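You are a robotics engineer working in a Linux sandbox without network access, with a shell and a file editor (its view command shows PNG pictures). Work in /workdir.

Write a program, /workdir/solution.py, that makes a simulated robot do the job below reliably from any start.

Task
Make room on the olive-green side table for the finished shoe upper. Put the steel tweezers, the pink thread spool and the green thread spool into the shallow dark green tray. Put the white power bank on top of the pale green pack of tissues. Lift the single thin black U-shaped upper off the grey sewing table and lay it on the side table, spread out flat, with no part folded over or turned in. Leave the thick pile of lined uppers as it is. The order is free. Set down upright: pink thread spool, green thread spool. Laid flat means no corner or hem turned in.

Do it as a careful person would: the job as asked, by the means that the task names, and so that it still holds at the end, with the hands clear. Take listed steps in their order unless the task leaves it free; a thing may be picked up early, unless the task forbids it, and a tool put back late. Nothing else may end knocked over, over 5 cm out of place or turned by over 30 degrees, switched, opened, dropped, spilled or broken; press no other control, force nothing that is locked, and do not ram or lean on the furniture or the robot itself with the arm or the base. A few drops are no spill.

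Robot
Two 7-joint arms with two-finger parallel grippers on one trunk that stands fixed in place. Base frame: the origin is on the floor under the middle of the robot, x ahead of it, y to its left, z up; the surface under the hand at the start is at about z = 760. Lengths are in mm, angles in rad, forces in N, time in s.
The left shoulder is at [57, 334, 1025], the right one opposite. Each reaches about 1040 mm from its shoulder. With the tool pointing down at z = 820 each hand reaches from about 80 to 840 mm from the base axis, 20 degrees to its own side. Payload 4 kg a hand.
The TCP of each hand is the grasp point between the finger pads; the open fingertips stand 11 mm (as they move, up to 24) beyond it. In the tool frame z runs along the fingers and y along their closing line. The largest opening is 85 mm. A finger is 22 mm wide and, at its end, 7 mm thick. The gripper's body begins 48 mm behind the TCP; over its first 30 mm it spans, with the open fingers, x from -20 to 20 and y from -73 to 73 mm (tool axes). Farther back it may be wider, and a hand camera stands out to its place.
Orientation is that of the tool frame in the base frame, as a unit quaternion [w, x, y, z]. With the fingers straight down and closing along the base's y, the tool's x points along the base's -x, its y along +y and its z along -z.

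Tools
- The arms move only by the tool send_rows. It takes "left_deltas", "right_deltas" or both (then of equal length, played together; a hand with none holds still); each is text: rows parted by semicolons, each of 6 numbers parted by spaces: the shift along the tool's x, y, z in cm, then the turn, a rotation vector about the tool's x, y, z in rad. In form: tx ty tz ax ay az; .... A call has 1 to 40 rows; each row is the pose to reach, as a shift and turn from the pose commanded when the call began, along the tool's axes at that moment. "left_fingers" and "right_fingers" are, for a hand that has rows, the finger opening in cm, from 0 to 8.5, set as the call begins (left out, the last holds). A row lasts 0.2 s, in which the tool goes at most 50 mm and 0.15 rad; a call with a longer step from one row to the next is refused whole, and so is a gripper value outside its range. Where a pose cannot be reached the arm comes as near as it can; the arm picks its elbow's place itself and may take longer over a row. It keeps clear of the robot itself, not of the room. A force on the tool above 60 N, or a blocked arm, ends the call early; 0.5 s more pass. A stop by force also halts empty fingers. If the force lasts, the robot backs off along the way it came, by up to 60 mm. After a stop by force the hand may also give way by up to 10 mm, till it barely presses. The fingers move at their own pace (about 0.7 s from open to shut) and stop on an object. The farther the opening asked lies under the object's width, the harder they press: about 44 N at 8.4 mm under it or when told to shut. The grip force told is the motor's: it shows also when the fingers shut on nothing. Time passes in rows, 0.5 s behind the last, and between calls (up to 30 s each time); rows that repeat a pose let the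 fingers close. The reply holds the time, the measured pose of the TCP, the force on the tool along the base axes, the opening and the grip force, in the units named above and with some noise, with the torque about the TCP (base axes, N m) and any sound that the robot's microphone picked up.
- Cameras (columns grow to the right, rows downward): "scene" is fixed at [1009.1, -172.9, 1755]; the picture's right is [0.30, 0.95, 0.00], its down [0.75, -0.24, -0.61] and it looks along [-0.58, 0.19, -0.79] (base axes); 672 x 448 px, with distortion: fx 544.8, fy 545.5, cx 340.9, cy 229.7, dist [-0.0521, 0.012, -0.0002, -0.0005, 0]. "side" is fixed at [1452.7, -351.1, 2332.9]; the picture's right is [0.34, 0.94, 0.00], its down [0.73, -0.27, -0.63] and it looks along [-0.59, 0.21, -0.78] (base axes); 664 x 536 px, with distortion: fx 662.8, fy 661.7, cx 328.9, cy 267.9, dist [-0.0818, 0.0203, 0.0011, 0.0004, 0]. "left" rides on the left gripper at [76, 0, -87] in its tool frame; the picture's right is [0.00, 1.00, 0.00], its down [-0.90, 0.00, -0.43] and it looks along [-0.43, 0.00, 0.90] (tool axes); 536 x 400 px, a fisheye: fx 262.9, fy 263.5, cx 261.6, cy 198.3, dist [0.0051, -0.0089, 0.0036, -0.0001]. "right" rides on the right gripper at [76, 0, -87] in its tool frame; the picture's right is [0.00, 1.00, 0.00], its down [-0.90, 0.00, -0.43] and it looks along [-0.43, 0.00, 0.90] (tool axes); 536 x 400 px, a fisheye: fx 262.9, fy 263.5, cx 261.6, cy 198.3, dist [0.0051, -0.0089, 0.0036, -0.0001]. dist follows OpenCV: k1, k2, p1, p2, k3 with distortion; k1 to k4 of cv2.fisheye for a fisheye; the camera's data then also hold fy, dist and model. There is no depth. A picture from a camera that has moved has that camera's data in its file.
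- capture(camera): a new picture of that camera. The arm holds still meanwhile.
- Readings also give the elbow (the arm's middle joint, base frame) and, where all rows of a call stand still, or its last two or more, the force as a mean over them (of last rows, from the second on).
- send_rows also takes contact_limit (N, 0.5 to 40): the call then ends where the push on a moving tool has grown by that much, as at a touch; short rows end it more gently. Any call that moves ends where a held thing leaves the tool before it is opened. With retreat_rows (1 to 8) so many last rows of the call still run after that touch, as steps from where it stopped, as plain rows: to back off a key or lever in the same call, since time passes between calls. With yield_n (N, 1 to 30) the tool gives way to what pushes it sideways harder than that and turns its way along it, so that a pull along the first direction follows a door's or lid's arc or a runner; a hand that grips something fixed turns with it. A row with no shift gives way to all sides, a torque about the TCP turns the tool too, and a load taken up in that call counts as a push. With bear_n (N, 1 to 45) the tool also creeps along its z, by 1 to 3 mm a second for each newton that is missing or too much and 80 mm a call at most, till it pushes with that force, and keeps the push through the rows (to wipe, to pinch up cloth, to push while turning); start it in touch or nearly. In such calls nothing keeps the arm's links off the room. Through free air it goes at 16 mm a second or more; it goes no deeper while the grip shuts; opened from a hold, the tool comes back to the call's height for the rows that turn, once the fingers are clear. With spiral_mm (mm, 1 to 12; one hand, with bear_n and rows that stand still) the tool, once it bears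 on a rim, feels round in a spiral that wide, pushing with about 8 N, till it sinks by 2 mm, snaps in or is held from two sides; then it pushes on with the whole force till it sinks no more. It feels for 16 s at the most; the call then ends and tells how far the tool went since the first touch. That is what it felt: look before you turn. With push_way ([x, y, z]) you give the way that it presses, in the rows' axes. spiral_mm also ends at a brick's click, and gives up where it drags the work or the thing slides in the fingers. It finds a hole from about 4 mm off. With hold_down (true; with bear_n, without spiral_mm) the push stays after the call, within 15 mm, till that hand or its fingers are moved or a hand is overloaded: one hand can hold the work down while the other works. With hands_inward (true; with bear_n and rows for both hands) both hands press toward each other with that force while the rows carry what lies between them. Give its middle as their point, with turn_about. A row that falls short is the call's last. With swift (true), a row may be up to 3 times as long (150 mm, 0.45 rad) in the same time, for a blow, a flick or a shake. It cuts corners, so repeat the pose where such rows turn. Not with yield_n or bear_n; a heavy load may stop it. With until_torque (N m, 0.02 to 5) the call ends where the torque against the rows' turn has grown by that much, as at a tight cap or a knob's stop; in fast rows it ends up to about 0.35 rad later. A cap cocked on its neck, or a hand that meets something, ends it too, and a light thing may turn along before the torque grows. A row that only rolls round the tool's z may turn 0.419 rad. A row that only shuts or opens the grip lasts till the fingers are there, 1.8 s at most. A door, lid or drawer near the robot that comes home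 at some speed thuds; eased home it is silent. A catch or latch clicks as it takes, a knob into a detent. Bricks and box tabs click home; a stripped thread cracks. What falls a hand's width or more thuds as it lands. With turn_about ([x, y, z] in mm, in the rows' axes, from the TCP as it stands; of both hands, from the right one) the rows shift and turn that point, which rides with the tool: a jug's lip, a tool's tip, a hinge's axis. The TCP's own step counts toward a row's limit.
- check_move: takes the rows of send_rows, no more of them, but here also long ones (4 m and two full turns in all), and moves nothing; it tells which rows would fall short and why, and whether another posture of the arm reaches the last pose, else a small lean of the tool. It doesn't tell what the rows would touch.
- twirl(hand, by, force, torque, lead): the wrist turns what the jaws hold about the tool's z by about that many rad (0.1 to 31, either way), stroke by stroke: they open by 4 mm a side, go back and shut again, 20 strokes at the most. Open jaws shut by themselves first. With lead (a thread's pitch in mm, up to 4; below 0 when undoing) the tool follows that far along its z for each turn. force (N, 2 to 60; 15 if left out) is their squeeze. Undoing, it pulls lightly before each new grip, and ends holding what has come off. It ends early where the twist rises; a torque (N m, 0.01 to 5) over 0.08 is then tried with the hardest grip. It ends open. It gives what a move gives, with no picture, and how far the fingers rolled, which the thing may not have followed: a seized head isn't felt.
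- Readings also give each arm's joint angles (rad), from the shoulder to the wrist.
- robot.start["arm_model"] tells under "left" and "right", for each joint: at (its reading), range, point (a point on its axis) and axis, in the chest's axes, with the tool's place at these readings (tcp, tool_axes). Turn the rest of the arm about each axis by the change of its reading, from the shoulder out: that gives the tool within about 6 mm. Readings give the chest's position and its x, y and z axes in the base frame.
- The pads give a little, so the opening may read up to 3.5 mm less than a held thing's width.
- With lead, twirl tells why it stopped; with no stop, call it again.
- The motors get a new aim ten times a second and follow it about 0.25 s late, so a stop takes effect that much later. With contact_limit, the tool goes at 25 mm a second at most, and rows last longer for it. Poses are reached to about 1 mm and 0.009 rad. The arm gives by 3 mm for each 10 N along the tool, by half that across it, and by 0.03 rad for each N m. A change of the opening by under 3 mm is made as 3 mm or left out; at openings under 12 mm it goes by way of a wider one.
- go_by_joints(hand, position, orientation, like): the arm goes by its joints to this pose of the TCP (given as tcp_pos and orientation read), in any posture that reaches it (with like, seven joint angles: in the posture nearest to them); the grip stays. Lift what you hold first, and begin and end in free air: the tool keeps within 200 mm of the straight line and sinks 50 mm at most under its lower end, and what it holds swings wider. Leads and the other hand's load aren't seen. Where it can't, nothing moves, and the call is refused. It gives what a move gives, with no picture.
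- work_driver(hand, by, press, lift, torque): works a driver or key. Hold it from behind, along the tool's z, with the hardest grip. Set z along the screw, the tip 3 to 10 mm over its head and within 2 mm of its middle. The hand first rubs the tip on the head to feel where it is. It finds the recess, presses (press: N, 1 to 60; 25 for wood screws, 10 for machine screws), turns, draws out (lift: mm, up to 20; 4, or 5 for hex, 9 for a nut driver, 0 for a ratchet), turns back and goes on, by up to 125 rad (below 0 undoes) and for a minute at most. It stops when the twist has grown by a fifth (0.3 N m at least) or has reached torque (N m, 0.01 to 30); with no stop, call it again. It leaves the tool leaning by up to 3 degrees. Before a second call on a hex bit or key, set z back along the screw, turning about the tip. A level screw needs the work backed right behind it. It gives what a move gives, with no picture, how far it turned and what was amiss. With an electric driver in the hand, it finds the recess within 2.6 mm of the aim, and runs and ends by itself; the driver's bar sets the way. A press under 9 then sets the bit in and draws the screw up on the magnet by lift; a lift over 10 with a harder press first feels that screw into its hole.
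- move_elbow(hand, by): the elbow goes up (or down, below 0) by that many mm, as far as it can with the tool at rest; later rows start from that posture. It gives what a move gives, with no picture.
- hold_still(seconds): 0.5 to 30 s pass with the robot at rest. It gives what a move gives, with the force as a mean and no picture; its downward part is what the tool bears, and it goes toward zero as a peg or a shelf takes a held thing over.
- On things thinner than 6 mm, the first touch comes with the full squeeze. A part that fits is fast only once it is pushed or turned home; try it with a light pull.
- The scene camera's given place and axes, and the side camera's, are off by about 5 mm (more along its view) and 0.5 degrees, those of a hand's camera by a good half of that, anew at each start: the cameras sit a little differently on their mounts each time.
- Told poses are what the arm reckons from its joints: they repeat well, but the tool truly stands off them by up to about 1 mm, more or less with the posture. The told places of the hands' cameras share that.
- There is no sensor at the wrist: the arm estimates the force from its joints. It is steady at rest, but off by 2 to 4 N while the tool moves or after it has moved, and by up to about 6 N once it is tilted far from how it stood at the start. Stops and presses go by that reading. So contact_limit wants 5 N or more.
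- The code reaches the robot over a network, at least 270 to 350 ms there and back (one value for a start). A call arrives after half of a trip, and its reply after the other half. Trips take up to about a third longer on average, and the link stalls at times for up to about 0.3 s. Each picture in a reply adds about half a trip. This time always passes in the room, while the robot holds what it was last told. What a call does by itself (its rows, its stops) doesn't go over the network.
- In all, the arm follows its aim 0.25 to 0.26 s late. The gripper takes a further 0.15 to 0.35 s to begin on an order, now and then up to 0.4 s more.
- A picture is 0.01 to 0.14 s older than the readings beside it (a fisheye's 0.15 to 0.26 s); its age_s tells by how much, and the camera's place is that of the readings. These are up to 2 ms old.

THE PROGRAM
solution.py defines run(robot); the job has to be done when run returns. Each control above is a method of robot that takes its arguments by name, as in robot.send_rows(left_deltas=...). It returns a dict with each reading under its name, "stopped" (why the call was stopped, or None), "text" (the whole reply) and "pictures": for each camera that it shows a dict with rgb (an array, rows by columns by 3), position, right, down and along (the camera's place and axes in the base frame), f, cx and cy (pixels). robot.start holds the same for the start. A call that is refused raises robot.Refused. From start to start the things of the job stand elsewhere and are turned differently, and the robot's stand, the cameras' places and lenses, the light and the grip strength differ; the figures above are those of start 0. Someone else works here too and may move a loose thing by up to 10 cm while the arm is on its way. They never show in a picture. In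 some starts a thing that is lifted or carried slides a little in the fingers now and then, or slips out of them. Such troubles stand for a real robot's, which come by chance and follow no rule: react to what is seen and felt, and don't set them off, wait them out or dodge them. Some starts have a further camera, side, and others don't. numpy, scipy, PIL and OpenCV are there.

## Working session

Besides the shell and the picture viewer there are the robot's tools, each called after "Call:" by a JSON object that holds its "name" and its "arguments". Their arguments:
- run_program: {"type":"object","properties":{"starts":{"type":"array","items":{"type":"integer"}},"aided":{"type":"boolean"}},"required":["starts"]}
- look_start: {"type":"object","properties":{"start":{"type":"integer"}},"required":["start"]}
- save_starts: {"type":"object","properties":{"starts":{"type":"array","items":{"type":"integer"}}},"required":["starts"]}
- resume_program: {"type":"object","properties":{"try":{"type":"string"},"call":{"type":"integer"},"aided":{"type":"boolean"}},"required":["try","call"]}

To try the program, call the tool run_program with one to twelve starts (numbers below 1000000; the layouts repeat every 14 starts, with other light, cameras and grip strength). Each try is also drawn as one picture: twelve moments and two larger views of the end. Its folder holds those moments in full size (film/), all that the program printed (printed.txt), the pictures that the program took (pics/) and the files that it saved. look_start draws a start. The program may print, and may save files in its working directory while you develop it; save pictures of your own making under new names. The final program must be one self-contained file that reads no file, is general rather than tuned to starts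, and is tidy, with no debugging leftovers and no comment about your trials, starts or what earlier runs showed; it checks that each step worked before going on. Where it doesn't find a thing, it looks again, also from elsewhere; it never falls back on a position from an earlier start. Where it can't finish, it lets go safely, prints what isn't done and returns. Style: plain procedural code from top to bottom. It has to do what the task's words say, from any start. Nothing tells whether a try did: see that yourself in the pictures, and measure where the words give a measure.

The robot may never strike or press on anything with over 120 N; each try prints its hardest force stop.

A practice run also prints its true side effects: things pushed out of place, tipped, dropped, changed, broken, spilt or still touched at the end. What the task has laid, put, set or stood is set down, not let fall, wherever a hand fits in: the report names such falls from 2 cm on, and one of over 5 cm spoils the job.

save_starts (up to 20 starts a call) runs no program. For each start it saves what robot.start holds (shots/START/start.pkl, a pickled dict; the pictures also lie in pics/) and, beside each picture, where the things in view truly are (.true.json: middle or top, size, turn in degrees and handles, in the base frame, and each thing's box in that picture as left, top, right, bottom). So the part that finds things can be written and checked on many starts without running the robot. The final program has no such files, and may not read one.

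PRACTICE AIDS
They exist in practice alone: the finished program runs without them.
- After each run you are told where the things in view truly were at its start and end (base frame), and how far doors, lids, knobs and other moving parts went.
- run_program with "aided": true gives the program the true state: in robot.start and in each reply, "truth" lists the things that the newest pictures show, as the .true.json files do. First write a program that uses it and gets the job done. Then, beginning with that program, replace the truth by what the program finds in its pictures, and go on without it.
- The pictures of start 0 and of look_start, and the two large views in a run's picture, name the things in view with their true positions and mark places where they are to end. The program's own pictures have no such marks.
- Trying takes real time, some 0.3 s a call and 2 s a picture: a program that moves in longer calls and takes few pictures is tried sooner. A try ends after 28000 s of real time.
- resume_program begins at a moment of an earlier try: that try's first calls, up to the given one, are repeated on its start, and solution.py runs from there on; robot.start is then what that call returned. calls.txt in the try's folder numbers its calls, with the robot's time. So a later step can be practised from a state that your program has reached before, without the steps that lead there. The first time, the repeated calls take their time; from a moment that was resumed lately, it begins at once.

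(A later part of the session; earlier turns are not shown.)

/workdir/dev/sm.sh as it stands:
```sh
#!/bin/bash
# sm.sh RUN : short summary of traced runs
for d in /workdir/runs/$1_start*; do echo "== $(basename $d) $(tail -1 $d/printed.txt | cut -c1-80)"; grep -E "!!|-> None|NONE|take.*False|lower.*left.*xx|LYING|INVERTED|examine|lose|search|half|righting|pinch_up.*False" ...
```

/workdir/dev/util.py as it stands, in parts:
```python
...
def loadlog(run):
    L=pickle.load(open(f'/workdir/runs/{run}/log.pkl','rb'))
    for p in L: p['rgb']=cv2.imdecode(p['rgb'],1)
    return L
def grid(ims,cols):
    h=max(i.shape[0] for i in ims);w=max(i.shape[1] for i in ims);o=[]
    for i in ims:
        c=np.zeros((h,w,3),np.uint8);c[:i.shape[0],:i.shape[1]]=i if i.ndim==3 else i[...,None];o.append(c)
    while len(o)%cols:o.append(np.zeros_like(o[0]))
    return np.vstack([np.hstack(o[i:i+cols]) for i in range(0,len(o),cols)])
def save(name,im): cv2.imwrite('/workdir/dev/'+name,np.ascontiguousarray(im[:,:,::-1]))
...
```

Call:
{"name": "run_program", "arguments": {"starts": [70,72,73,76,77,78,81,83], "aided": true}}

```text
start 70: the program ran to its end; ended at 395 s after 158 calls; force stops 0; side effects: none; picture: runs/021_start70/film.png
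truly, at the start (base frame, mm): tweezers middle [340.0, 95.0, 764.0], turned -85.0 degrees; bobbin tray middle [310.0, -280.0, 765.0], turned -90.0 degrees; thread spool middle [370.0, 250.0, 781.0], turned -90.0 degrees; thread spool middle [470.0, 150.0, 781.0], turned -90.0 degrees; power bank middle [274.0, 141.0, 770.0], turned -87.0 degrees; pack of tissues middle [370.0, -450.0, 772.0], turned -90.0 degrees; shoe upper middle [574.0, -116.0, 762.0], its own corners [[463.0, -53.0, 762.0], [459.0, -208.0, 762.0], [727.0, -216.0, 762.0], [631.0, 57.0, 762.0]], 100% lying open; side table top [470.0, 400.0, 760.0], turned -90.0 degrees; foot pressure screw middle [448.0, -587.0, 1019.0], turned to 135.0 degrees (shut 0.0, open 270.0)
truly, at the end (base frame, mm): tweezers middle [287.0, -283.0, 768.0], turned -90.0 degrees; bobbin tray middle [310.0, -280.0, 765.0], turned -90.0 degrees; thread spool middle [331.0, -248.0, 785.0], turned -75.0 degrees; thread spool middle [330.0, -316.0, 785.0], turned 63.0 degrees; power bank middle [368.0, -451.0, 794.0], turned -90.0 degrees; pack of tissues middle [370.0, -450.0, 772.0], turned -90.0 degrees; shoe upper middle [475.0, 407.0, 762.0], its own corners [[375.0, 328.0, 762.0], [512.0, 266.0, 762.0], [629.0, 508.0, 762.0], [334.0, 524.0, 762.0]], 100% lying open; side table top [470.0, 400.0, 760.0], turned -90.0 degrees; foot pressure screw middle [448.0, -587.0, 1019.0], turned to 135.0 degrees (shut 0.0, open 270.0); pre-tension nut middle [363.0, -625.0, 980.0], turned to 135.0 degrees (shut 0.0, open 270.0); foot lifter middle [489.0, -570.0, 862.0], turned to -0.0 degrees (shut 0.0, open 80.0); winder spindle middle [450.0, -775.0, 996.0], turned to 0.0 degrees (shut 0.0, open 360.0); winder latch middle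 [433.0, -812.0, 1003.0], turned to 0.0 degrees (shut 0.0, open 48.0); presser foot middle [439.0, -588.0, 784.0], slid to -0.0 (shut 0.0, open 13.0); slide plate middle [430.0, -548.0, 760.0], slid to -0.0 (shut 0.0, open 45.0); seam key middle [456.0, -875.0, 1025.0], slid to -0.0 (shut 0.0, open 3.0)
truly, parts that move: foot pressure screw turns from 0 (shut) to 270 (open) degrees: 135 at the start, 135 to 135 on the way, 135 at the end; foot lifter turns from 0 (shut) to 80 (open) degrees: -0 at the start, -0 to -0 on the way, -0 at the end; pre-tension nut turns from 0 (shut) to 270 (open) degrees: 135 at the start, 135 to 135 on the way, 135 at the end; tension nut turns from 0 (shut) to 270 (open) degrees: 135 at the start, 135 to 135 on the way, 135 at the end; slide plate slides from 0 (shut) to 45 (open) mm: -0 at the start, -0 to -0 on the way, -0 at the end; presser foot slides from 0 (shut) to 13 (open) mm: -0 at the start, -0 to -0 on the way, -0 at the end; needle bar slides from 0 (shut) to 31 (open) mm: 0 at the start, 0 to 0 on the way, 0 at the end; winder spindle turns from 0 (shut) to 360 (open) degrees: 0 at the start, 0 to 0 on the way, 0 at the end
All done.

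start 72: the program ran to its end; ended at 503 s after 197 calls; force stops 0; side effects: none; picture: runs/021_start72/film.png
truly, at the start (base frame, mm): tweezers middle [614.0, 154.0, 764.0], turned -157.0 degrees; bobbin tray middle [431.0, -253.0, 765.0], turned -80.0 degrees; thread spool middle [615.0, 654.0, 781.0], turned 147.0 degrees; thread spool middle [500.0, 216.0, 781.0], turned 54.0 degrees; power bank middle [502.0, 474.0, 770.0], turned 0.0 degrees; pack of tissues middle [571.0, -356.0, 772.0], turned 3.0 degrees; shoe upper middle [674.0, -66.0, 762.0], its own corners [[563.0, -3.0, 762.0], [559.0, -158.0, 762.0], [827.0, -166.0, 762.0], [731.0, 107.0, 762.0]], 100% lying open; side table top [570.0, 450.0, 760.0], turned -90.0 degrees
truly, at the end (base frame, mm): tweezers middle [408.0, -258.0, 768.0], turned 101.0 degrees; bobbin tray middle [431.0, -253.0, 765.0], turned -80.0 degrees; thread spool middle [442.0, -215.0, 785.0], turned -61.0 degrees; thread spool middle [461.0, -282.0, 785.0], turned 109.0 degrees; power bank middle [573.0, -356.0, 794.0], turned 94.0 degrees; pack of tissues middle [571.0, -356.0, 772.0], turned 3.0 degrees; shoe upper middle [575.0, 447.0, 762.0], its own corners [[475.0, 368.0, 762.0], [611.0, 307.0, 762.0], [728.0, 548.0, 762.0], [433.0, 565.0, 762.0]], 100% lying open; side table top [570.0, 450.0, 760.0], turned -90.0 degrees; pre-tension nut middle [463.0, -575.0, 980.0], turned to 135.0 degrees (shut 0.0, open 270.0); foot pressure screw middle [548.0, -537.0, 1019.0], turned to 135.0 degrees (shut 0.0, open 270.0); tension nut middle [471.0, -574.0, 877.0], turned to 135.0 degrees (shut 0.0, open 270.0); winder spindle middle [550.0, -725.0, 996.0], turned to 0.0 degrees (shut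 0.0, open 360.0); winder latch middle [533.0, -762.0, 1003.0], turned to 0.0 degrees (shut 0.0, open 48.0); foot lifter middle [589.0, -520.0, 862.0], turned to -0.0 degrees (shut 0.0, open 80.0); stitch length dial middle [459.0, -762.0, 892.0], turned to 90.0 degrees (shut 0.0, open 180.0); seam key middle [556.0, -825.0, 1025.0], slid to -0.0 (shut 0.0, open 3.0)
truly, parts that move: foot pressure screw turns from 0 (shut) to 270 (open) degrees: 135 at the start, 135 to 135 on the way, 135 at the end; take-up lever turns from 0 (shut) to 45 (open) degrees: 0 at the start, 0 to 0 on the way, 0 at the end; pre-tension nut turns from 0 (shut) to 270 (open) degrees: 135 at the start, 135 to 135 on the way, 135 at the end; foot lifter turns from 0 (shut) to 80 (open) degrees: -0 at the start, -0 to -0 on the way, -0 at the end; tension nut turns from 0 (shut) to 270 (open) degrees: 135 at the start, 135 to 135 on the way, 135 at the end; slide plate slides from 0 (shut) to 45 (open) mm: -0 at the start, -0 to -0 on the way, -0 at the end; presser foot slides from 0 (shut) to 13 (open) mm: -0 at the start, -0 to -0 on the way, -0 at the end; winder spindle turns from 0 (shut) to 360 (open) degrees: 0 at the start, 0 to 0 on the way, 0 at the end
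All done.

start 73: the program ran to its end; ended at 329 s after 136 calls; force stops 0; side effects: none; picture: runs/021_start73/film.png
truly, at the start (base frame, mm): tweezers middle [279.0, 143.0, 764.0], turned -129.0 degrees; bobbin tray middle [304.0, -99.0, 765.0], turned -178.0 degrees; thread spool middle [419.0, 542.0, 781.0], turned 60.0 degrees; thread spool middle [358.0, 522.0, 781.0], turned -108.0 degrees; power bank middle [494.0, 371.0, 770.0], turned 74.0 degrees; pack of tissues middle [331.0, -322.0, 772.0], turned 90.0 degrees; shoe upper middle [574.0, -66.0, 762.0], its own corners [[463.0, -3.0, 762.0], [459.0, -158.0, 762.0], [727.0, -166.0, 762.0], [631.0, 107.0, 762.0]], 100% lying open; side table top [470.0, 450.0, 760.0], turned -90.0 degrees
truly, at the end (base frame, mm): tweezers middle [303.0, -122.0, 768.0], turned -177.0 degrees; bobbin tray middle [304.0, -100.0, 765.0], turned -178.0 degrees; thread spool middle [269.0, -82.0, 785.0], turned 51.0 degrees; thread spool middle [337.0, -81.0, 785.0], turned 169.0 degrees; power bank middle [330.0, -319.0, 794.0], turned 88.0 degrees; pack of tissues middle [331.0, -322.0, 772.0], turned 90.0 degrees; shoe upper middle [476.0, 448.0, 762.0], its own corners [[376.0, 369.0, 762.0], [512.0, 307.0, 762.0], [630.0, 548.0, 762.0], [335.0, 566.0, 762.0]], 100% lying open; side table top [470.0, 450.0, 760.0], turned -90.0 degrees; foot pressure screw middle [448.0, -537.0, 1019.0], turned to 135.0 degrees (shut 0.0, open 270.0); pre-tension nut middle [363.0, -575.0, 980.0], turned to 135.0 degrees (shut 0.0, open 270.0); winder spindle middle [450.0, -725.0, 996.0], turned to 0.0 degrees (shut 0.0, open 360.0); winder latch middle [433.0, -762.0, 1003.0], turned to 0.0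 degrees (shut 0.0, open 48.0); foot lifter middle [489.0, -520.0, 862.0], turned to -0.0 degrees (shut 0.0, open 80.0); seam key middle [456.0, -825.0, 1025.0], slid to -0.0 (shut 0.0, open 3.0); presser foot middle [439.0, -538.0, 784.0], slid to -0.0 (shut 0.0, open 13.0); tack key middle [456.0, -864.0, 1025.0], slid to -0.0 (shut 0.0, open 3.0)
truly, parts that move: foot lifter turns from 0 (shut) to 80 (open) degrees: -0 at the start, -0 to -0 on the way, -0 at the end; tension nut turns from 0 (shut) to 270 (open) degrees: 135 at the start, 135 to 135 on the way, 135 at the end; slide plate slides from 0 (shut) to 45 (open) mm: -0 at the start, -0 to -0 on the way, -0 at the end; presser foot slides from 0 (shut) to 13 (open) mm: -0 at the start, -0 to -0 on the way, -0 at the end; foot pressure screw turns from 0 (shut) to 270 (open) degrees: 135 at the start, 135 to 135 on the way, 135 at the end; pre-tension nut turns from 0 (shut) to 270 (open) degrees: 135 at the start, 135 to 135 on the way, 135 at the end; needle bar slides from 0 (shut) to 31 (open) mm: 0 at the start, 0 to 0 on the way, 0 at the end; winder spindle turns from 0 (shut) to 360 (open) degrees: 0 at the start, 0 to 0 on the way, 0 at the end
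All done.

start 76: the program ran to its end; ended at 317 s after 125 calls; force stops 0; side effects: none; picture: runs/021_start76/film.png
truly, at the start (base frame, mm): tweezers middle [401.0, 119.0, 764.0], turned -124.0 degrees; bobbin tray middle [305.0, -135.0, 765.0], turned -41.0 degrees; thread spool middle [427.0, 554.0, 781.0], turned 140.0 degrees; thread spool middle [306.0, 377.0, 781.0], turned -50.0 degrees; power bank middle [295.0, 82.0, 770.0], turned 25.0 degrees; pack of tissues middle [264.0, -517.0, 772.0], turned -10.0 degrees; shoe upper middle [574.0, -166.0, 762.0], its own corners [[463.0, -103.0, 762.0], [459.0, -258.0, 762.0], [727.0, -266.0, 762.0], [631.0, 7.0, 762.0]], 100% lying open; side table top [470.0, 350.0, 760.0], turned -90.0 degrees
truly, at the end (base frame, mm): tweezers middle [289.0, -150.0, 768.0], turned 139.0 degrees; bobbin tray middle [305.0, -135.0, 765.0], turned -41.0 degrees; thread spool middle [290.0, -99.0, 785.0], turned 48.0 degrees; thread spool middle [344.0, -146.0, 785.0], turned -74.0 degrees; power bank middle [263.0, -519.0, 794.0], turned -10.0 degrees; pack of tissues middle [264.0, -517.0, 772.0], turned -10.0 degrees; shoe upper middle [482.0, 311.0, 762.0], its own corners [[355.0, 321.0, 762.0], [414.0, 182.0, 762.0], [663.0, 281.0, 762.0], [456.0, 488.0, 762.0]], 100% lying open; side table top [470.0, 350.0, 760.0], turned -90.0 degrees; foot pressure screw middle [448.0, -637.0, 1019.0], turned to 135.0 degrees (shut 0.0, open 270.0); pre-tension nut middle [363.0, -675.0, 980.0], turned to 135.0 degrees (shut 0.0, open 270.0); foot lifter middle [489.0, -620.0, 862.0], turned to -0.0 degrees (shut 0.0, open 80.0); winder spindle middle [450.0, -825.0, 996.0], turned to 0.0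 degrees (shut 0.0, open 360.0); winder latch middle [433.0, -862.0, 1003.0], turned to 0.0 degrees (shut 0.0, open 48.0); presser foot middle [439.0, -638.0, 784.0], slid to -0.0 (shut 0.0, open 13.0); slide plate middle [430.0, -598.0, 760.0], slid to -0.0 (shut 0.0, open 45.0)
truly, parts that move: foot pressure screw turns from 0 (shut) to 270 (open) degrees: 135 at the start, 135 to 135 on the way, 135 at the end; foot lifter turns from 0 (shut) to 80 (open) degrees: -0 at the start, -0 to -0 on the way, -0 at the end; pre-tension nut turns from 0 (shut) to 270 (open) degrees: 135 at the start, 135 to 135 on the way, 135 at the end; presser foot slides from 0 (shut) to 13 (open) mm: -0 at the start, -0 to -0 on the way, -0 at the end; slide plate slides from 0 (shut) to 45 (open) mm: -0 at the start, -0 to -0 on the way, -0 at the end; tension nut turns from 0 (shut) to 270 (open) degrees: 135 at the start, 135 to 135 on the way, 135 at the end; needle bar slides from 0 (shut) to 31 (open) mm: 0 at the start, 0 to 0 on the way, 0 at the end; winder spindle turns from 0 (shut) to 360 (open) degrees: 0 at the start, 0 to 0 on the way, 0 at the end
All done.

start 77: the program ran to its end; ended at 260 s after 98 calls; force stops 0; side effects: none; picture: runs/021_start77/film.png
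truly, at the start (base frame, mm): tweezers middle [508.0, 417.0, 764.0], turned -113.0 degrees; bobbin tray middle [448.0, -55.0, 765.0], turned -2.0 degrees; thread spool middle [668.0, 255.0, 781.0], turned -43.0 degrees; thread spool middle [651.0, 407.0, 781.0], turned 171.0 degrees; power bank middle [412.0, 219.0, 770.0], turned -106.0 degrees; pack of tissues middle [516.0, -291.0, 772.0], turned -47.0 degrees; shoe upper middle [674.0, -67.0, 762.0], its own corners [[563.0, -3.0, 762.0], [559.0, -158.0, 762.0], [827.0, -166.0, 762.0], [731.0, 107.0, 762.0]], 100% lying open; side table top [570.0, 450.0, 760.0], turned -90.0 degrees
truly, at the end (base frame, mm): tweezers middle [447.0, -77.0, 768.0], turned 178.0 degrees; bobbin tray middle [448.0, -55.0, 765.0], turned -2.0 degrees; thread spool middle [414.0, -35.0, 785.0], turned -66.0 degrees; thread spool middle [484.0, -37.0, 785.0], turned 123.0 degrees; power bank middle [517.0, -295.0, 794.0], turned -45.0 degrees; pack of tissues middle [516.0, -291.0, 772.0], turned -47.0 degrees; shoe upper middle [573.0, 458.0, 762.0], its own corners [[473.0, 378.0, 762.0], [612.0, 317.0, 762.0], [724.0, 561.0, 762.0], [431.0, 574.0, 762.0]], 100% lying open; side table top [570.0, 450.0, 760.0], turned -90.0 degrees; pre-tension nut middle [463.0, -575.0, 980.0], turned to 135.0 degrees (shut 0.0, open 270.0); foot pressure screw middle [548.0, -537.0, 1019.0], turned to 135.0 degrees (shut 0.0, open 270.0); tension nut middle [470.0, -574.0, 877.0], turned to 135.0 degrees (shut 0.0, open 270.0); winder spindle middle [550.0, -725.0, 996.0], turned to 0.0 degrees (shut 0.0, open 360.0); winder latch middle [533.0, -762.0, 1003.0], turned to 0.0 degrees (shut 0.0, open 48.0); foot lifter middle [589.0, -520.0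, 862.0], turned to -0.0 degrees (shut 0.0, open 80.0); stitch length dial middle [459.0, -762.0, 892.0], turned to 90.0 degrees (shut 0.0, open 180.0); presser foot middle [539.0, -538.0, 784.0], slid to -0.0 (shut 0.0, open 13.0)
truly, parts that move: foot pressure screw turns from 0 (shut) to 270 (open) degrees: 135 at the start, 135 to 135 on the way, 135 at the end; pre-tension nut turns from 0 (shut) to 270 (open) degrees: 135 at the start, 135 to 135 on the way, 135 at the end; foot lifter turns from 0 (shut) to 80 (open) degrees: -0 at the start, -0 to -0 on the way, -0 at the end; tension nut turns from 0 (shut) to 270 (open) degrees: 135 at the start, 135 to 135 on the way, 135 at the end; needle bar slides from 0 (shut) to 31 (open) mm: 0 at the start, 0 to 0 on the way, 0 at the end; slide plate slides from 0 (shut) to 45 (open) mm: -0 at the start, -0 to -0 on the way, -0 at the end; presser foot slides from 0 (shut) to 13 (open) mm: -0 at the start, -0 to -0 on the way, -0 at the end; take-up lever turns from 0 (shut) to 45 (open) degrees: 0 at the start, 0 to 0 on the way, 0 at the end
All done.

start 78: the program ran to its end; ended at 267 s after 100 calls; force stops 0; side effects: none; picture: runs/021_start78/film.png
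truly, at the start (base frame, mm): tweezers middle [641.0, 230.0, 764.0], turned -56.0 degrees; bobbin tray middle [421.0, -80.0, 765.0], turned 147.0 degrees; thread spool middle [455.0, 260.0, 781.0], turned -93.0 degrees; thread spool middle [676.0, 369.0, 781.0], turned -140.0 degrees; power bank middle [366.0, 300.0, 770.0], turned 108.0 degrees; pack of tissues middle [484.0, -455.0, 772.0], turned 114.0 degrees; shoe upper middle [674.0, -117.0, 762.0], its own corners [[563.0, -53.0, 762.0], [559.0, -208.0, 762.0], [827.0, -216.0, 762.0], [731.0, 57.0, 762.0]], 100% lying open; side table top [570.0, 400.0, 760.0], turned -90.0 degrees
truly, at the end (base frame, mm): tweezers middle [411.0, -101.0, 768.0], turned -33.0 degrees; bobbin tray middle [421.0, -81.0, 765.0], turned 147.0 degrees; thread spool middle [402.0, -47.0, 785.0], turned -130.0 degrees; thread spool middle [460.0, -85.0, 785.0], turned -145.0 degrees; power bank middle [484.0, -456.0, 794.0], turned 114.0 degrees; pack of tissues middle [484.0, -455.0, 772.0], turned 114.0 degrees; shoe upper middle [572.0, 397.0, 762.0], its own corners [[472.0, 319.0, 762.0], [609.0, 256.0, 762.0], [726.0, 498.0, 762.0], [431.0, 515.0, 762.0]], 100% lying open; side table top [570.0, 400.0, 760.0], turned -90.0 degrees; pre-tension nut middle [463.0, -625.0, 980.0], turned to 135.0 degrees (shut 0.0, open 270.0); foot pressure screw middle [548.0, -587.0, 1019.0], turned to 135.0 degrees (shut 0.0, open 270.0); winder spindle middle [550.0, -775.0, 996.0], turned to 0.0 degrees (shut 0.0, open 360.0); foot lifter middle [589.0, -570.0, 862.0], turned to -0.0 degrees (shut 0.0, open 80.0); winder latch middle [533.0, -812.0, 1003.0], turned to 0.0 degrees (shut 0.0, open 48.0); presser foot middle [539.0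, -588.0, 784.0], slid to -0.0 (shut 0.0, open 13.0); stitch length dial middle [459.0, -812.0, 892.0], turned to 90.0 degrees (shut 0.0, open 180.0); slide plate middle [530.0, -548.0, 760.0], slid to -0.0 (shut 0.0, open 45.0)
truly, parts that move: foot pressure screw turns from 0 (shut) to 270 (open) degrees: 135 at the start, 135 to 135 on the way, 135 at the end; pre-tension nut turns from 0 (shut) to 270 (open) degrees: 135 at the start, 135 to 135 on the way, 135 at the end; foot lifter turns from 0 (shut) to 80 (open) degrees: -0 at the start, -0 to -0 on the way, -0 at the end; tension nut turns from 0 (shut) to 270 (open) degrees: 135 at the start, 135 to 135 on the way, 135 at the end; take-up lever turns from 0 (shut) to 45 (open) degrees: 0 at the start, 0 to 0 on the way, 0 at the end; winder spindle turns from 0 (shut) to 360 (open) degrees: 0 at the start, 0 to 0 on the way, 0 at the end; winder latch turns from 0 (shut) to 48 (open) degrees: 0 at the start, 0 to 0 on the way, 0 at the end; presser foot slides from 0 (shut) to 13 (open) mm: -0 at the start, -0 to -0 on the way, -0 at the end
All done.

start 81: the program ran to its end; ended at 266 s after 100 calls; force stops 0; side effects: none; picture: runs/021_start81/film.png
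truly, at the start (base frame, mm): tweezers middle [491.0, 132.0, 764.0], turned -135.0 degrees; bobbin tray middle [408.0, -196.0, 765.0], turned -112.0 degrees; thread spool middle [384.0, 404.0, 781.0], turned 22.0 degrees; thread spool middle [453.0, 310.0, 781.0], turned 61.0 degrees; power bank middle [350.0, 196.0, 770.0], turned -102.0 degrees; pack of tissues middle [398.0, -397.0, 772.0], turned 118.0 degrees; shoe upper middle [674.0, -116.0, 762.0], its own corners [[563.0, -53.0, 762.0], [559.0, -208.0, 762.0], [827.0, -216.0, 762.0], [731.0, 57.0, 762.0]], 100% lying open; side table top [570.0, 400.0, 760.0], turned -90.0 degrees
truly, at the end (base frame, mm): tweezers middle [385.0, -190.0, 768.0], turned -113.0 degrees; bobbin tray middle [407.0, -196.0, 765.0], turned -112.0 degrees; thread spool middle [439.0, -172.0, 785.0], turned -43.0 degrees; thread spool middle [412.0, -232.0, 785.0], turned 36.0 degrees; power bank middle [398.0, -396.0, 794.0], turned -61.0 degrees; pack of tissues middle [398.0, -397.0, 772.0], turned 119.0 degrees; shoe upper middle [574.0, 403.0, 762.0], its own corners [[474.0, 323.0, 762.0], [611.0, 263.0, 762.0], [726.0, 505.0, 762.0], [433.0, 520.0, 762.0]], 100% lying open; side table top [570.0, 400.0, 760.0], turned -90.0 degrees; pre-tension nut middle [463.0, -625.0, 980.0], turned to 135.0 degrees (shut 0.0, open 270.0); foot pressure screw middle [548.0, -587.0, 1019.0], turned to 135.0 degrees (shut 0.0, open 270.0); winder spindle middle [550.0, -775.0, 996.0], turned to 0.0 degrees (shut 0.0, open 360.0); foot lifter middle [589.0, -570.0, 862.0], turned to -0.0 degrees (shut 0.0, open 80.0); winder latch middle [533.0, -812.0, 1003.0], turned to 0.0 degrees (shut 0.0, open 48.0); presser foot middle [539.0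, -588.0, 784.0], slid to -0.0 (shut 0.0, open 13.0); stitch length dial middle [459.0, -812.0, 892.0], turned to 90.0 degrees (shut 0.0, open 180.0); slide plate middle [530.0, -548.0, 760.0], slid to -0.0 (shut 0.0, open 45.0)
truly, parts that move: foot pressure screw turns from 0 (shut) to 270 (open) degrees: 135 at the start, 135 to 135 on the way, 135 at the end; foot lifter turns from 0 (shut) to 80 (open) degrees: -0 at the start, -0 to -0 on the way, -0 at the end; needle bar slides from 0 (shut) to 31 (open) mm: 0 at the start, 0 to 0 on the way, 0 at the end; tension nut turns from 0 (shut) to 270 (open) degrees: 135 at the start, 135 to 135 on the way, 135 at the end; take-up lever turns from 0 (shut) to 45 (open) degrees: 0 at the start, 0 to 0 on the way, 0 at the end; pre-tension nut turns from 0 (shut) to 270 (open) degrees: 135 at the start, 135 to 135 on the way, 135 at the end; slide plate slides from 0 (shut) to 45 (open) mm: -0 at the start, -0 to -0 on the way, -0 at the end; presser foot slides from 0 (shut) to 13 (open) mm: -0 at the start, -0 to -0 on the way, -0 at the end
All done.

start 83: the program ran to its end; ended at 300 s after 113 calls; force stops 0; side effects: none; picture: runs/021_start83/film.png
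truly, at the start (base frame, mm): tweezers middle [413.0, 196.0, 764.0], turned -69.0 degrees; bobbin tray middle [348.0, -214.0, 765.0], turned -159.0 degrees; thread spool middle [503.0, 490.0, 781.0], turned 24.0 degrees; thread spool middle [550.0, 414.0, 781.0], turned -150.0 degrees; power bank middle [300.0, 130.0, 770.0], turned -153.0 degrees; pack of tissues middle [374.0, -411.0, 772.0], turned -114.0 degrees; shoe upper middle [624.0, -117.0, 762.0], its own corners [[513.0, -53.0, 762.0], [509.0, -208.0, 762.0], [777.0, -216.0, 762.0], [681.0, 57.0, 762.0]], 100% lying open; side table top [520.0, 400.0, 760.0], turned -90.0 degrees
truly, at the end (base frame, mm): tweezers middle [338.0, -194.0, 768.0], turned -159.0 degrees; bobbin tray middle [348.0, -214.0, 765.0], turned -159.0 degrees; thread spool middle [387.0, -220.0, 785.0], turned -55.0 degrees; thread spool middle [323.0, -243.0, 785.0], turned -180.0 degrees; power bank middle [374.0, -411.0, 794.0], turned 64.0 degrees; pack of tissues middle [374.0, -411.0, 772.0], turned -114.0 degrees; shoe upper middle [531.0, 396.0, 762.0], its own corners [[430.0, 318.0, 762.0], [567.0, 255.0, 762.0], [685.0, 497.0, 762.0], [390.0, 514.0, 762.0]], 100% lying open; side table top [520.0, 400.0, 760.0], turned -90.0 degrees; foot pressure screw middle [498.0, -587.0, 1019.0], turned to 135.0 degrees (shut 0.0, open 270.0); pre-tension nut middle [413.0, -625.0, 980.0], turned to 135.0 degrees (shut 0.0, open 270.0); winder spindle middle [500.0, -775.0, 996.0], turned to 0.0 degrees (shut 0.0, open 360.0); foot lifter middle [539.0, -570.0, 862.0], turned to -0.0 degrees (shut 0.0, open 80.0); winder latch middle [483.0, -812.0, 1003.0], turned to 0.0 degrees (shut 0.0, open 48.0); presser foot middle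 [489.0, -588.0, 784.0], slid to -0.0 (shut 0.0, open 13.0); stitch length dial middle [409.0, -812.0, 892.0], turned to 90.0 degrees (shut 0.0, open 180.0); slide plate middle [480.0, -548.0, 760.0], slid to -0.0 (shut 0.0, open 45.0)
truly, parts that move: foot pressure screw turns from 0 (shut) to 270 (open) degrees: 135 at the start, 135 to 135 on the way, 135 at the end; pre-tension nut turns from 0 (shut) to 270 (open) degrees: 135 at the start, 135 to 135 on the way, 135 at the end; foot lifter turns from 0 (shut) to 80 (open) degrees: -0 at the start, -0 to -0 on the way, -0 at the end; needle bar slides from 0 (shut) to 31 (open) mm: 0 at the start, 0 to 0 on the way, 0 at the end; take-up lever turns from 0 (shut) to 45 (open) degrees: 0 at the start, 0 to 0 on the way, 0 at the end; slide plate slides from 0 (shut) to 45 (open) mm: -0 at the start, -0 to -0 on the way, -0 at the end; presser foot slides from 0 (shut) to 13 (open) mm: -0 at the start, -0 to -0 on the way, -0 at the end; tension nut turns from 0 (shut) to 270 (open) degrees: 135 at the start, 135 to 135 on the way, 135 at the end
All done.
```

```bash
cd /workdir; dev/sm.sh 021 150 12 | sed 's/  */ /g; s/ true \[[^]]*\]//'; grep -h " joints " runs/021*/out.txt | grep -v '!!' | cut -c8-120; grep -h straighten runs/021*/out.txt | awk '$1>20' | cut -c1-80
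```

```text
== 021_start70 All done.
 8.0 straighten left (430 370 1090 0 0) -> None
 16.9 straighten right (430 -240 1090 0 0) -> None
 90.7 !! send right err 355 [329 -314 855 0.59 0.00] w 0.0 stopped in row 6 (right hand): the held thing left the tool; the commanded pose is now the
 90.7 carry right green spool [472 151 797 0.60 0.00] final_drop -> None | z 855.2 w 0.0 F [0.5, 1.5, 1.3]
 95.7 spot <green 404,119 yaw 139 LYING s1.00 v1.00> err +1 +1 tilt 90
 134.5 spot <green 402,118 yaw 139 LYING s1.00 v1.00> err -0 +0 tilt 90
 145.9 spot <green 403,117 yaw 141 LYING s1.00 v1.00> err +0 -1 tilt 90
 145.9 approach green spool -> (39.4 right [398 122 789 2.47 -0.55] righting_drop)
 160.3 carry right green spool [398 122 789 2.47 -0.55] righting_drop -> [412 137 788 1.84 1.02] | z 847.3 w 16.3 F [0.0, -1.6, -0.5]
 164.7 !! send right err 17 [412 137 779 1.85 1.02] w 0.0 stopped in row 12 (right hand): the held thing left the tool; the commanded pose is now the 
 171.8 spot <green 399,180 yaw 107 LYING s1.00 v1.00> err -0 +1 tilt 90
 215.6 spot <green 399,180 yaw 109 LYING s1.00 v1.00> err +0 +1 tilt 90
== 021_start72 All done.
 8.2 straighten left (430 370 1090 0 0) -> None
 16.7 straighten right (430 -240 1090 0 0) -> None
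 22.1 spot <pink s 616,649 yaw 0 INVERTED s0.93 v1.00> err +0 -5
 86.3 approach power bank -> (55.7 left [502 472 782 -1.56 0.00] halfway_drop)
 101.1 carry left power bank [502 472 782 -1.56 0.00] halfway_drop -> [384 119 782 0.30 0.00] | z 840.9 w 62.1 F [0.2, 1.3, -1.4]
 137.2 !! send right err 309 [454 -285 857 0.12 0.20] w 0.0 stopped in row 8 (right hand): the held thing left the tool; the commanded pose is now the
 137.2 carry right green spool [502 216 799 0.37 0.20] final_drop -> None | z 855.3 w 0.0 F [0.4, -1.2, 0.2]
 142.4 spot <green 446,56 yaw 40 LYING s1.00 v1.00> err +1 +2 tilt 94
 198.3 !! send left err 272 [494 43 855 -0.98 0.00] w 0.0 stopped in row 13 (left hand): the held thing left the tool; the commanded pose is now the m
 198.3 carry left pink spool [616 653 797 -1.04 0.00] final_drop -> None | z 855.7 w 0.0 F [-0.4, 0.1, 1.6]
 204.2 spot <pink s 545,406 yaw 107 LYING s0.95 v0.83> err +0 +2 tilt 90
 209.3 spot <green 445,55 yaw 37 LYING s0.96 v1.00> err -0 +1 tilt 94
== 021_start73 All done.
 8.8 straighten left (430 370 1090 0 0) -> None
 17.1 straighten right (430 -240 1090 0 0) -> None
 161.1 !! send left err 1 [496 371 840 -0.28 0.00] w 50.8 stopped in row 6 (left hand): the held thing left the tool; the commanded pose is now the me
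 161.1 take left power bank [496 371 782 -0.28 0.00] -> False | z 840.4 w 50.8 F [0.6, -0.1, -1.0]
 180.7 !! send left err 5 [499 375 840 -0.40 0.00] w 47.6 stopped in row 6 (left hand): the held thing left the tool; the commanded pose is now the me
 180.7 take left power bank [499 375 782 -0.40 0.00] -> False | z 834.9 w 47.6 F [0.9, -0.7, 0.9]
 190.8 approach power bank -> (60.1 left [500 375 782 -0.43 0.00] halfway_drop)
 203.6 carry left power bank [500 375 782 -0.43 0.00] halfway_drop -> [405 159 782 0.30 0.00] | z 839.5 w 62.4 F [0.9, 0.9, -1.0]
 258.9 examine <shoe u 574,-67 yaw 19 s0.96 v1.00> flat True gap 5 toe 0.96 open 1.0 top 762.0
 312.8 examine <shoe u 475,451 yaw 86 s0.97 v1.00> flat True gap 7 toe 0.97 open 1.0 top 766.0
== 021_start76 All done.
 8.3 straighten left (430 370 1090 0 0) -> None
 16.8 straighten right (430 -240 1090 0 0) -> None
 194.2 !! send left err 4 [525 -116 1030 -0.77 0.20] w 85.1 None [0.698, 0.714, -0.145, 0.899, 0.106, 1.339, -0.058] | left joints allow a turn about 
 195.5 examine <shoe u 576,-169 yaw 20 s0.96 v1.00> flat True gap 5 toe 0.96 open 1.0 top 762.0
 249.6 examine <shoe u 469,327 yaw 87 s0.62 v1.00> flat False gap 76 toe None open 0.95 top 828.0
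 300.2 examine <shoe u 485,311 yaw 45 s0.98 v1.00> flat True gap 8 toe 0.98 open 1.0 top 768.0
== 021_start77 All done.
 8.7 straighten left (430 370 1090 0 0) -> None
 17.2 straighten right (430 -240 1090 0 0) -> None
 190.6 examine <shoe u 676,-65 yaw 20 s0.95 v1.00> flat True gap 5 toe 0.95 open 1.0 top 762.0
 244.2 examine <shoe u 573,462 yaw 88 s0.99 v1.00> flat True gap 6 toe 0.99 open 1.0 top 766.0
== 021_start78 All done.
 9.1 straighten left (430 370 1090 0 0) -> None
 17.6 straighten right (430 -240 1090 0 0) -> None
 193.4 examine <shoe u 675,-119 yaw 20 s0.96 v1.00> flat True gap 5 toe 0.96 open 1.0 top 762.0
 249.9 examine <shoe u 575,396 yaw 87 s0.99 v1.00> flat True gap 7 toe 0.99 open 1.0 top 766.0
== 021_start81 All done.
 8.9 straighten left (430 370 1090 0 0) -> None
 17.4 straighten right (430 -240 1090 0 0) -> None
 193.8 examine <shoe u 677,-116 yaw 20 s0.96 v1.00> flat True gap 4 toe 0.96 open 1.0 top 762.0
 251.2 examine <shoe u 575,407 yaw 87 s0.98 v1.00> flat True gap 8 toe 0.98 open 1.0 top 767.0
== 021_start83 All done.
 9.3 straighten left (430 370 1090 0 0) -> None
 17.8 straighten right (430 -240 1090 0 0) -> None
 57.9 !! send right err 4 [413 198 779 1.93 0.00] w 30.7 None [0.81, 1.065, -0.408, 1.04, 0.396, 1.103, 0.73] | right joints allow a turn about the t
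 179.3 !! send right err 1 [299 133 840 2.04 0.00] w 49.9 stopped in row 6 (right hand): the held thing left the tool; the commanded pose is now the m
 179.3 take right power bank [299 133 782 2.04 0.00] -> False | z 840.3 w 49.9 F [-0.5, 1.4, -0.1]
 228.6 examine <shoe u 627,-116 yaw 20 s0.96 v1.00> flat True gap 5 toe 0.96 open 1.0 top 762.0
 284.7 examine <shoe u 533,399 yaw 87 s0.98 v1.00> flat True gap 7 toe 0.98 open 1.0 top 766.0
joints [-1.05 -0.02 -1.29  0.78 -1.61 -1.54 -2.33] [1.09 1.47 1.32 2.39 2.7  1.61 1.14]
joints [-1.37  0.14 -1.45  0.5  -1.18 -0.07 -1.16] [0.96 1.47 0.68 2.31 1.38 1.85 1.65]
joints [-0.62 -0.01 -0.4   1.03 -0.19  0.38 -0.76] [0.98 0.96 0.54 2.39 0.26 1.58 1.25]
joints [-0.69 -0.1  -0.49  0.64 -0.26  0.27 -1.3 ] [0.96 1.16 0.66 2.5  0.26 1.71 2.2 ]
joints [-0.75  0.14 -0.56  0.53 -0.21  0.65 -1.35] [0.95 1.14 0.38 1.99 0.45 1.76 0.68]
joints [-0.75  0.14 -0.57  0.48 -0.14  0.56 -0.91] [1.06 1.24 0.43 2.05 0.34 1.78 0.73]
joints [-1.    0.12 -0.84  0.53 -0.15  0.42 -1.48] [0.94 1.17 0.44 2.3  0.55 1.76 0.67]
joints [-0.6   0.01 -0.45  0.6  -0.2   0.35 -0.57] [1.09 1.13 0.58 2.4  0.4  1.72 0.94]
 325.6 straighten  left (430 370 1090 0 0) -> None
```

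```bash
cd /workdir; grep -H "held thing left" runs/01[5789]*/out.txt runs/021*/out.txt | sed 's/runs\///; s/\/out.txt//; s/  */ /g; s/(left hand).*//; s/(right hand).*//; s/!! send//' ; echo; awk '$1>194 && $1<302' runs/021_start76/out.txt | cut -c1-140 | sed 's/  */ /g'; grep -E "straighten|righting|!!" runs/021_start70/out.txt | cut -c1-150 | tail -8
```

```text
015_start4: 364.5  left err 29 [598 -14 826 -0.56 0.33] w 0.0 stopped in row 3 
015_start4: 431.9  left err 27 [609 -13 826 -0.55 0.35] w 0.0 stopped in row 3 
015_start8: 47.0  left err 1 [640 232 843 -0.99 0.00] w 0.0 stopped in row 6 
017_start1: 239.9  left err 0 [469 250 817 -0.00 0.00] w 74.8 stopped in row 4 
017_start61: 96.5  left err 142 [384 119 840 0.30 0.00] w 45.6 stopped in row 8 
017_start61: 209.7  left err 57 [384 119 840 0.30 0.00] w 11.6 stopped in row 7 
017_start68: 182.9  right err 419 [386 -291 840 0.25 -0.00] w 7.3 stopped in row 8 
018_start3: 157.5  left err 397 [354 -235 842 -1.40 0.20] w 12.0 stopped in row 9 
019_start2: 247.2  left err 119 [453 -262 857 -0.98 0.20] w 0.0 stopped in row 14 
019_start2: 421.7  right err 29 [384 119 789 1.26 -0.20] w 28.1 stopped in row 8 
021_start70: 90.7  right err 355 [329 -314 855 0.59 0.00] w 0.0 stopped in row 6 
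021_start70: 164.7  right err 17 [412 137 779 1.85 1.02] w 0.0 stopped in row 12 
021_start70: 232.8  left err 12 [397 185 847 1.86 -0.55] w 0.0 stopped in row 5 
021_start72: 137.2  right err 309 [454 -285 857 0.12 0.20] w 0.0 stopped in row 8 
021_start72: 198.3  left err 272 [494 43 855 -0.98 0.00] w 0.0 stopped in row 13 
021_start72: 257.2  left err 11 [542 410 847 1.95 -0.55] w 0.0 stopped in row 5 
021_start72: 378.9  left err 41 [383 134 779 -1.48 1.02] w 0.0 stopped in row 6 
021_start73: 161.1  left err 1 [496 371 840 -0.28 0.00] w 50.8 stopped in row 6 
021_start73: 180.7  left err 5 [499 375 840 -0.40 0.00] w 47.6 stopped in row 6 
021_start83: 179.3  right err 1 [299 133 840 2.04 0.00] w 49.9 stopped in row 6 

 194.2 !! send left err 4 [525 -116 1030 -0.77 0.20] w 85.1 None [0.698, 0.714, -0.145, 0.899, 0.106, 1.339, -0.058] | left joints allow a t
 195.5 look#16 left [526 -116 1030 -0.77 0.20]
 195.5 examine <shoe u 576,-169 yaw 20 s0.96 v1.00> flat True gap 5 toe 0.96 true [574.0, -166.0, 762.0] open 1.0 top 762.0
 195.5 pinch_plan 1 0 -> ([481 -202 781 -1.23 0.00] 1)
 201.6 lower left 781.0 772.0 -> True | z 782.0 w 60.1 F [-0.5, 0.3, 2.5]
 213.8 pinch_up [481 -202 781 -1.23 0.00] -> True
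 231.0 lower left 786.0 780.0 -> True | z 787.5 w 3.6 F [0.0, -0.3, 2.9]
 242.1 lay_down 1 -> None
 249.6 look#17 left [403 347 1030 0.04 0.20]
 249.6 examine <shoe u 469,327 yaw 87 s0.62 v1.00> flat False gap 76 toe None true [484.0, 334.0, 773.0] open 0.95 top 828.0
 249.6 pinch_plan 0 1 -> ([383 440 781 0.65 0.00] -1)
 255.5 lower left 781.0 772.0 -> True | z 781.8 w 60.4 F [-1.4, 0.0, 2.1]
 267.2 pinch_up [383 440 781 0.65 0.00] -> True
 279.6 lower left 786.0 780.0 -> True | z 789.4 w 4.0 F [0.3, -0.4, 2.2]
 290.4 lay_down -1 -> None
 298.0 look#18 left [403 347 1030 0.04 0.20]
 300.2 look#19 left [412 313 1030 -0.06 0.20]
 300.2 examine <shoe u 485,311 yaw 45 s0.98 v1.00> flat True gap 8 toe 0.98 true [482.0, 311.0, 762.0] open 1.0 top 768.0
 145.9 approach  green spool -> (39.4 right [398 122 789 2.47 -0.55] righting_drop)
 160.3 carry  right green spool [398 122 789 2.47 -0.55] righting_drop -> [412 137 788 1.84 1.02] | z 847.3 w 16.3 F [0.0, -1.6, -0.5]
 164.7 !! send right err 17 [412 137 779 1.85 1.02] w 0.0 stopped in row 12 (right hand): the held thing left the tool; the commanded pose is now the 
 223.8 approach  green spool -> (40.9 left [397 185 789 1.86 -0.55] righting_drop)
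 232.8 !! send left err 12 [397 185 847 1.86 -0.55] w 0.0 stopped in row 5 (left hand): the held thing left the tool; the commanded pose is now the me
 241.1 approach  green spool -> (41.1 left [398 184 789 1.86 -0.55] righting_drop)
 258.7 carry  left green spool [398 184 789 1.86 -0.55] righting_drop -> [405 166 788 -1.38 1.02] | z 847.5 w 16.3 F [2.6, -0.3, 0.0]
 325.6 straighten  left (430 370 1090 0 0) -> None
```

View /workdir/runs/021_start76/film.png

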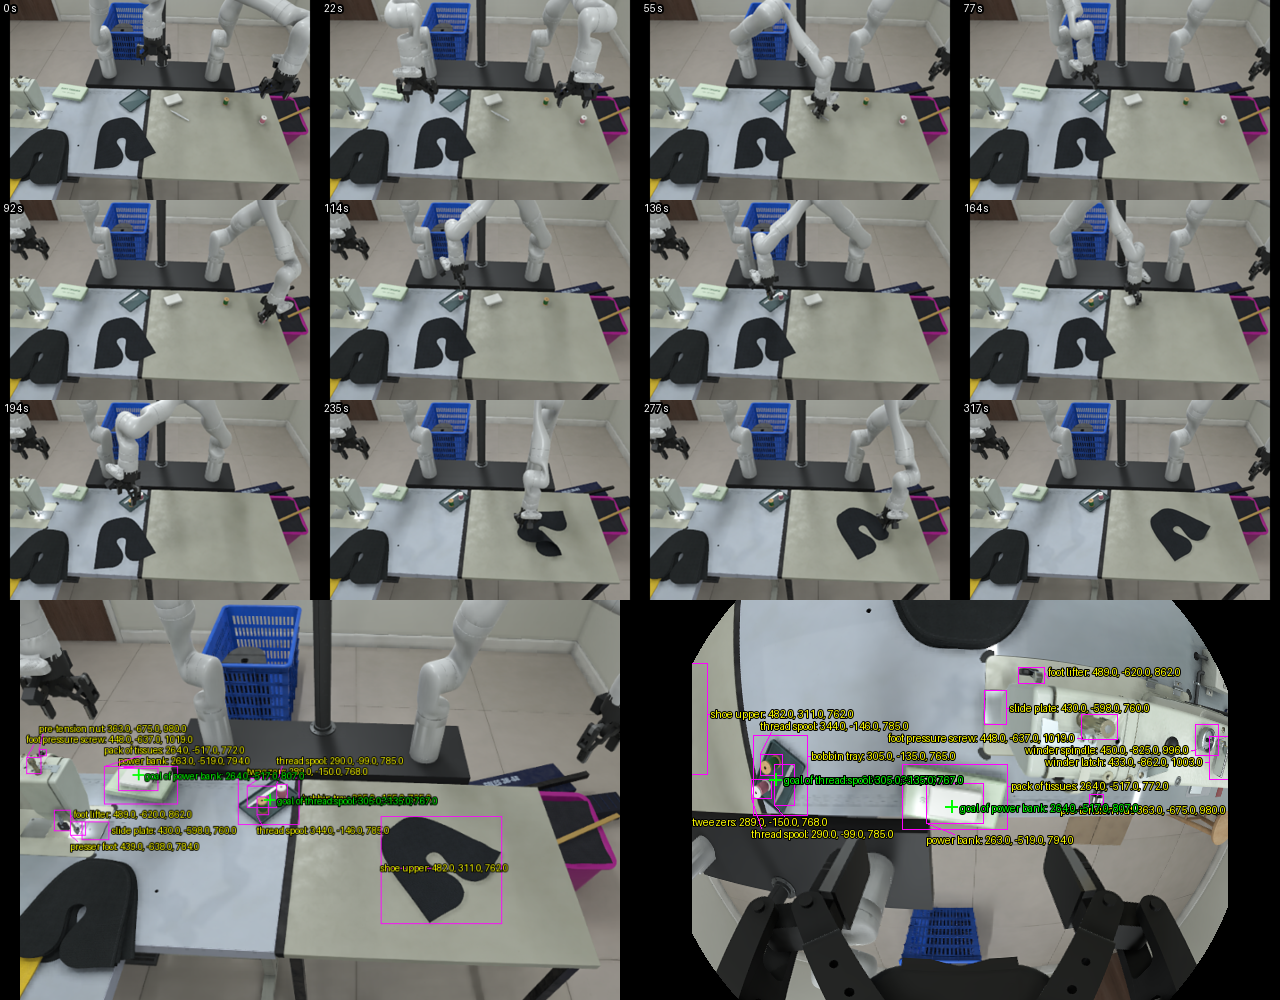

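```bash
cd /workdir/dev; for r in 019_start7 019_start11 018_start6 021_start76; do grep -B1 examine ../runs/$r/out.txt | grep -v "^--" | cut -c1-120 | sed 's/  */ /g' | paste - - | cut -c1-170; done; python - <<'E'
import util as U,cv2,numpy as np,re
ims=[]
for r,k in (('019_start7',1),('019_start11',1),('018_start6',2),('021_start76',1),('021_start76',2),('021_start77',1)):
    t=open(f'../runs/{r}/out.txt').read(); i=int(re.findall(r'look#(\d+).*\n.*examine',t)[k])
    im=U.loadlog(r)[i]['rgb'][30:250,150:390].astype(float); im=cv2.resize((255*(im/255)**0.55).astype(np.uint8),None,fx=2,fy=2); cv2.putText(im,f'{r}:{i}',(4,14),0,0.5,(255,0,0),1); ims.append(im)
U.save('m.png',U.grid(ims,3))
E
```

```text
 479.2 look#41 left [615 -27 1030 -0.57 0.20]	 479.2 examine <shoe u 675,-67 yaw 20 s0.94 v1.00> flat True gap 6 toe 0.94 true [674.0, -67.0, 762.0] open 1.0 top 762.
 512.0 look#43 left [530 -11 1031 -0.63 0.20]	 512.0 examine <shoe u 594,-58 yaw 9 s0.88 v1.00> flat True gap 10 toe 0.88 true [596.0, -57.0, 769.0] open 1.0 top 825.
 565.7 look#44 left [501 434 1030 0.22 0.20]	 565.7 examine <shoe u 571,466 yaw 88 s0.95 v1.00> flat True gap 10 toe 0.95 true [571.0, 464.0, 762.0] open 1.0 top 766
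 476.7 look#40 left [619 -74 1031 -0.63 0.20]	 476.7 examine <shoe u 675,-116 yaw 19 s0.96 v1.00> flat True gap 4 toe 0.96 true [674.0, -117.0, 762.0] open 1.0 top 76
 512.3 look#42 left [534 -53 1030 -0.68 0.20]	 512.3 examine <shoe u 590,-99 yaw 15 s0.93 v1.00> flat True gap 12 toe 0.93 true [590.0, -100.0, 763.0] open 1.0 top 78
 568.9 look#43 left [500 392 1030 0.13 0.20]	 568.9 examine <shoe u 570,404 yaw 90 s0.96 v1.00> flat True gap 8 toe 0.96 true [571.0, 403.0, 762.0] open 1.0 top 766.
 687.7 look#54 left [501 395 1030 0.14 0.20]	 687.7 examine <shoe u 571,404 yaw 90 s0.96 v1.00> flat True gap 8 toe 0.96 true [571.0, 403.0, 762.0] open 1.0 top 766.
 769.5 look#62 left [501 395 1030 0.13 0.20]	 769.5 examine <shoe u 571,404 yaw 90 s0.97 v1.00> flat True gap 8 toe 0.97 true [571.0, 403.0, 762.0] open 1.0 top 766.
 408.6 look#36 left [527 -117 1030 -0.77 0.20]	 408.6 examine <shoe u 575,-166 yaw 20 s0.96 v1.00> flat True gap 4 toe 0.96 true [574.0, -166.0, 762.0] open 1.0 top 76
 441.3 look#38 left [421 130 1030 -0.51 0.20]	 441.3 examine <shoe u 476,94 yaw 53 s0.58 v1.00> flat False gap 65 toe None true [489.0, 91.0, 768.0] open 0.94 top 802
 490.7 look#40 left [411 313 1030 -0.06 0.20]	 490.7 examine <shoe u 483,312 yaw 43 s0.92 v1.00> flat True gap 12 toe 0.92 true [483.0, 312.0, 762.0] open 1.0 top 771
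 195.5 look#16 left [526 -116 1030 -0.77 0.20]	 195.5 examine <shoe u 576,-169 yaw 20 s0.96 v1.00> flat True gap 5 toe 0.96 true [574.0, -166.0, 762.0] open 1.0 top 76
 249.6 look#17 left [403 347 1030 0.04 0.20]	 249.6 examine <shoe u 469,327 yaw 87 s0.62 v1.00> flat False gap 76 toe None true [484.0, 334.0, 773.0] open 0.95 top 8
 300.2 look#19 left [412 313 1030 -0.06 0.20]	 300.2 examine <shoe u 485,311 yaw 45 s0.98 v1.00> flat True gap 8 toe 0.98 true [482.0, 311.0, 762.0] open 1.0 top 768.
```

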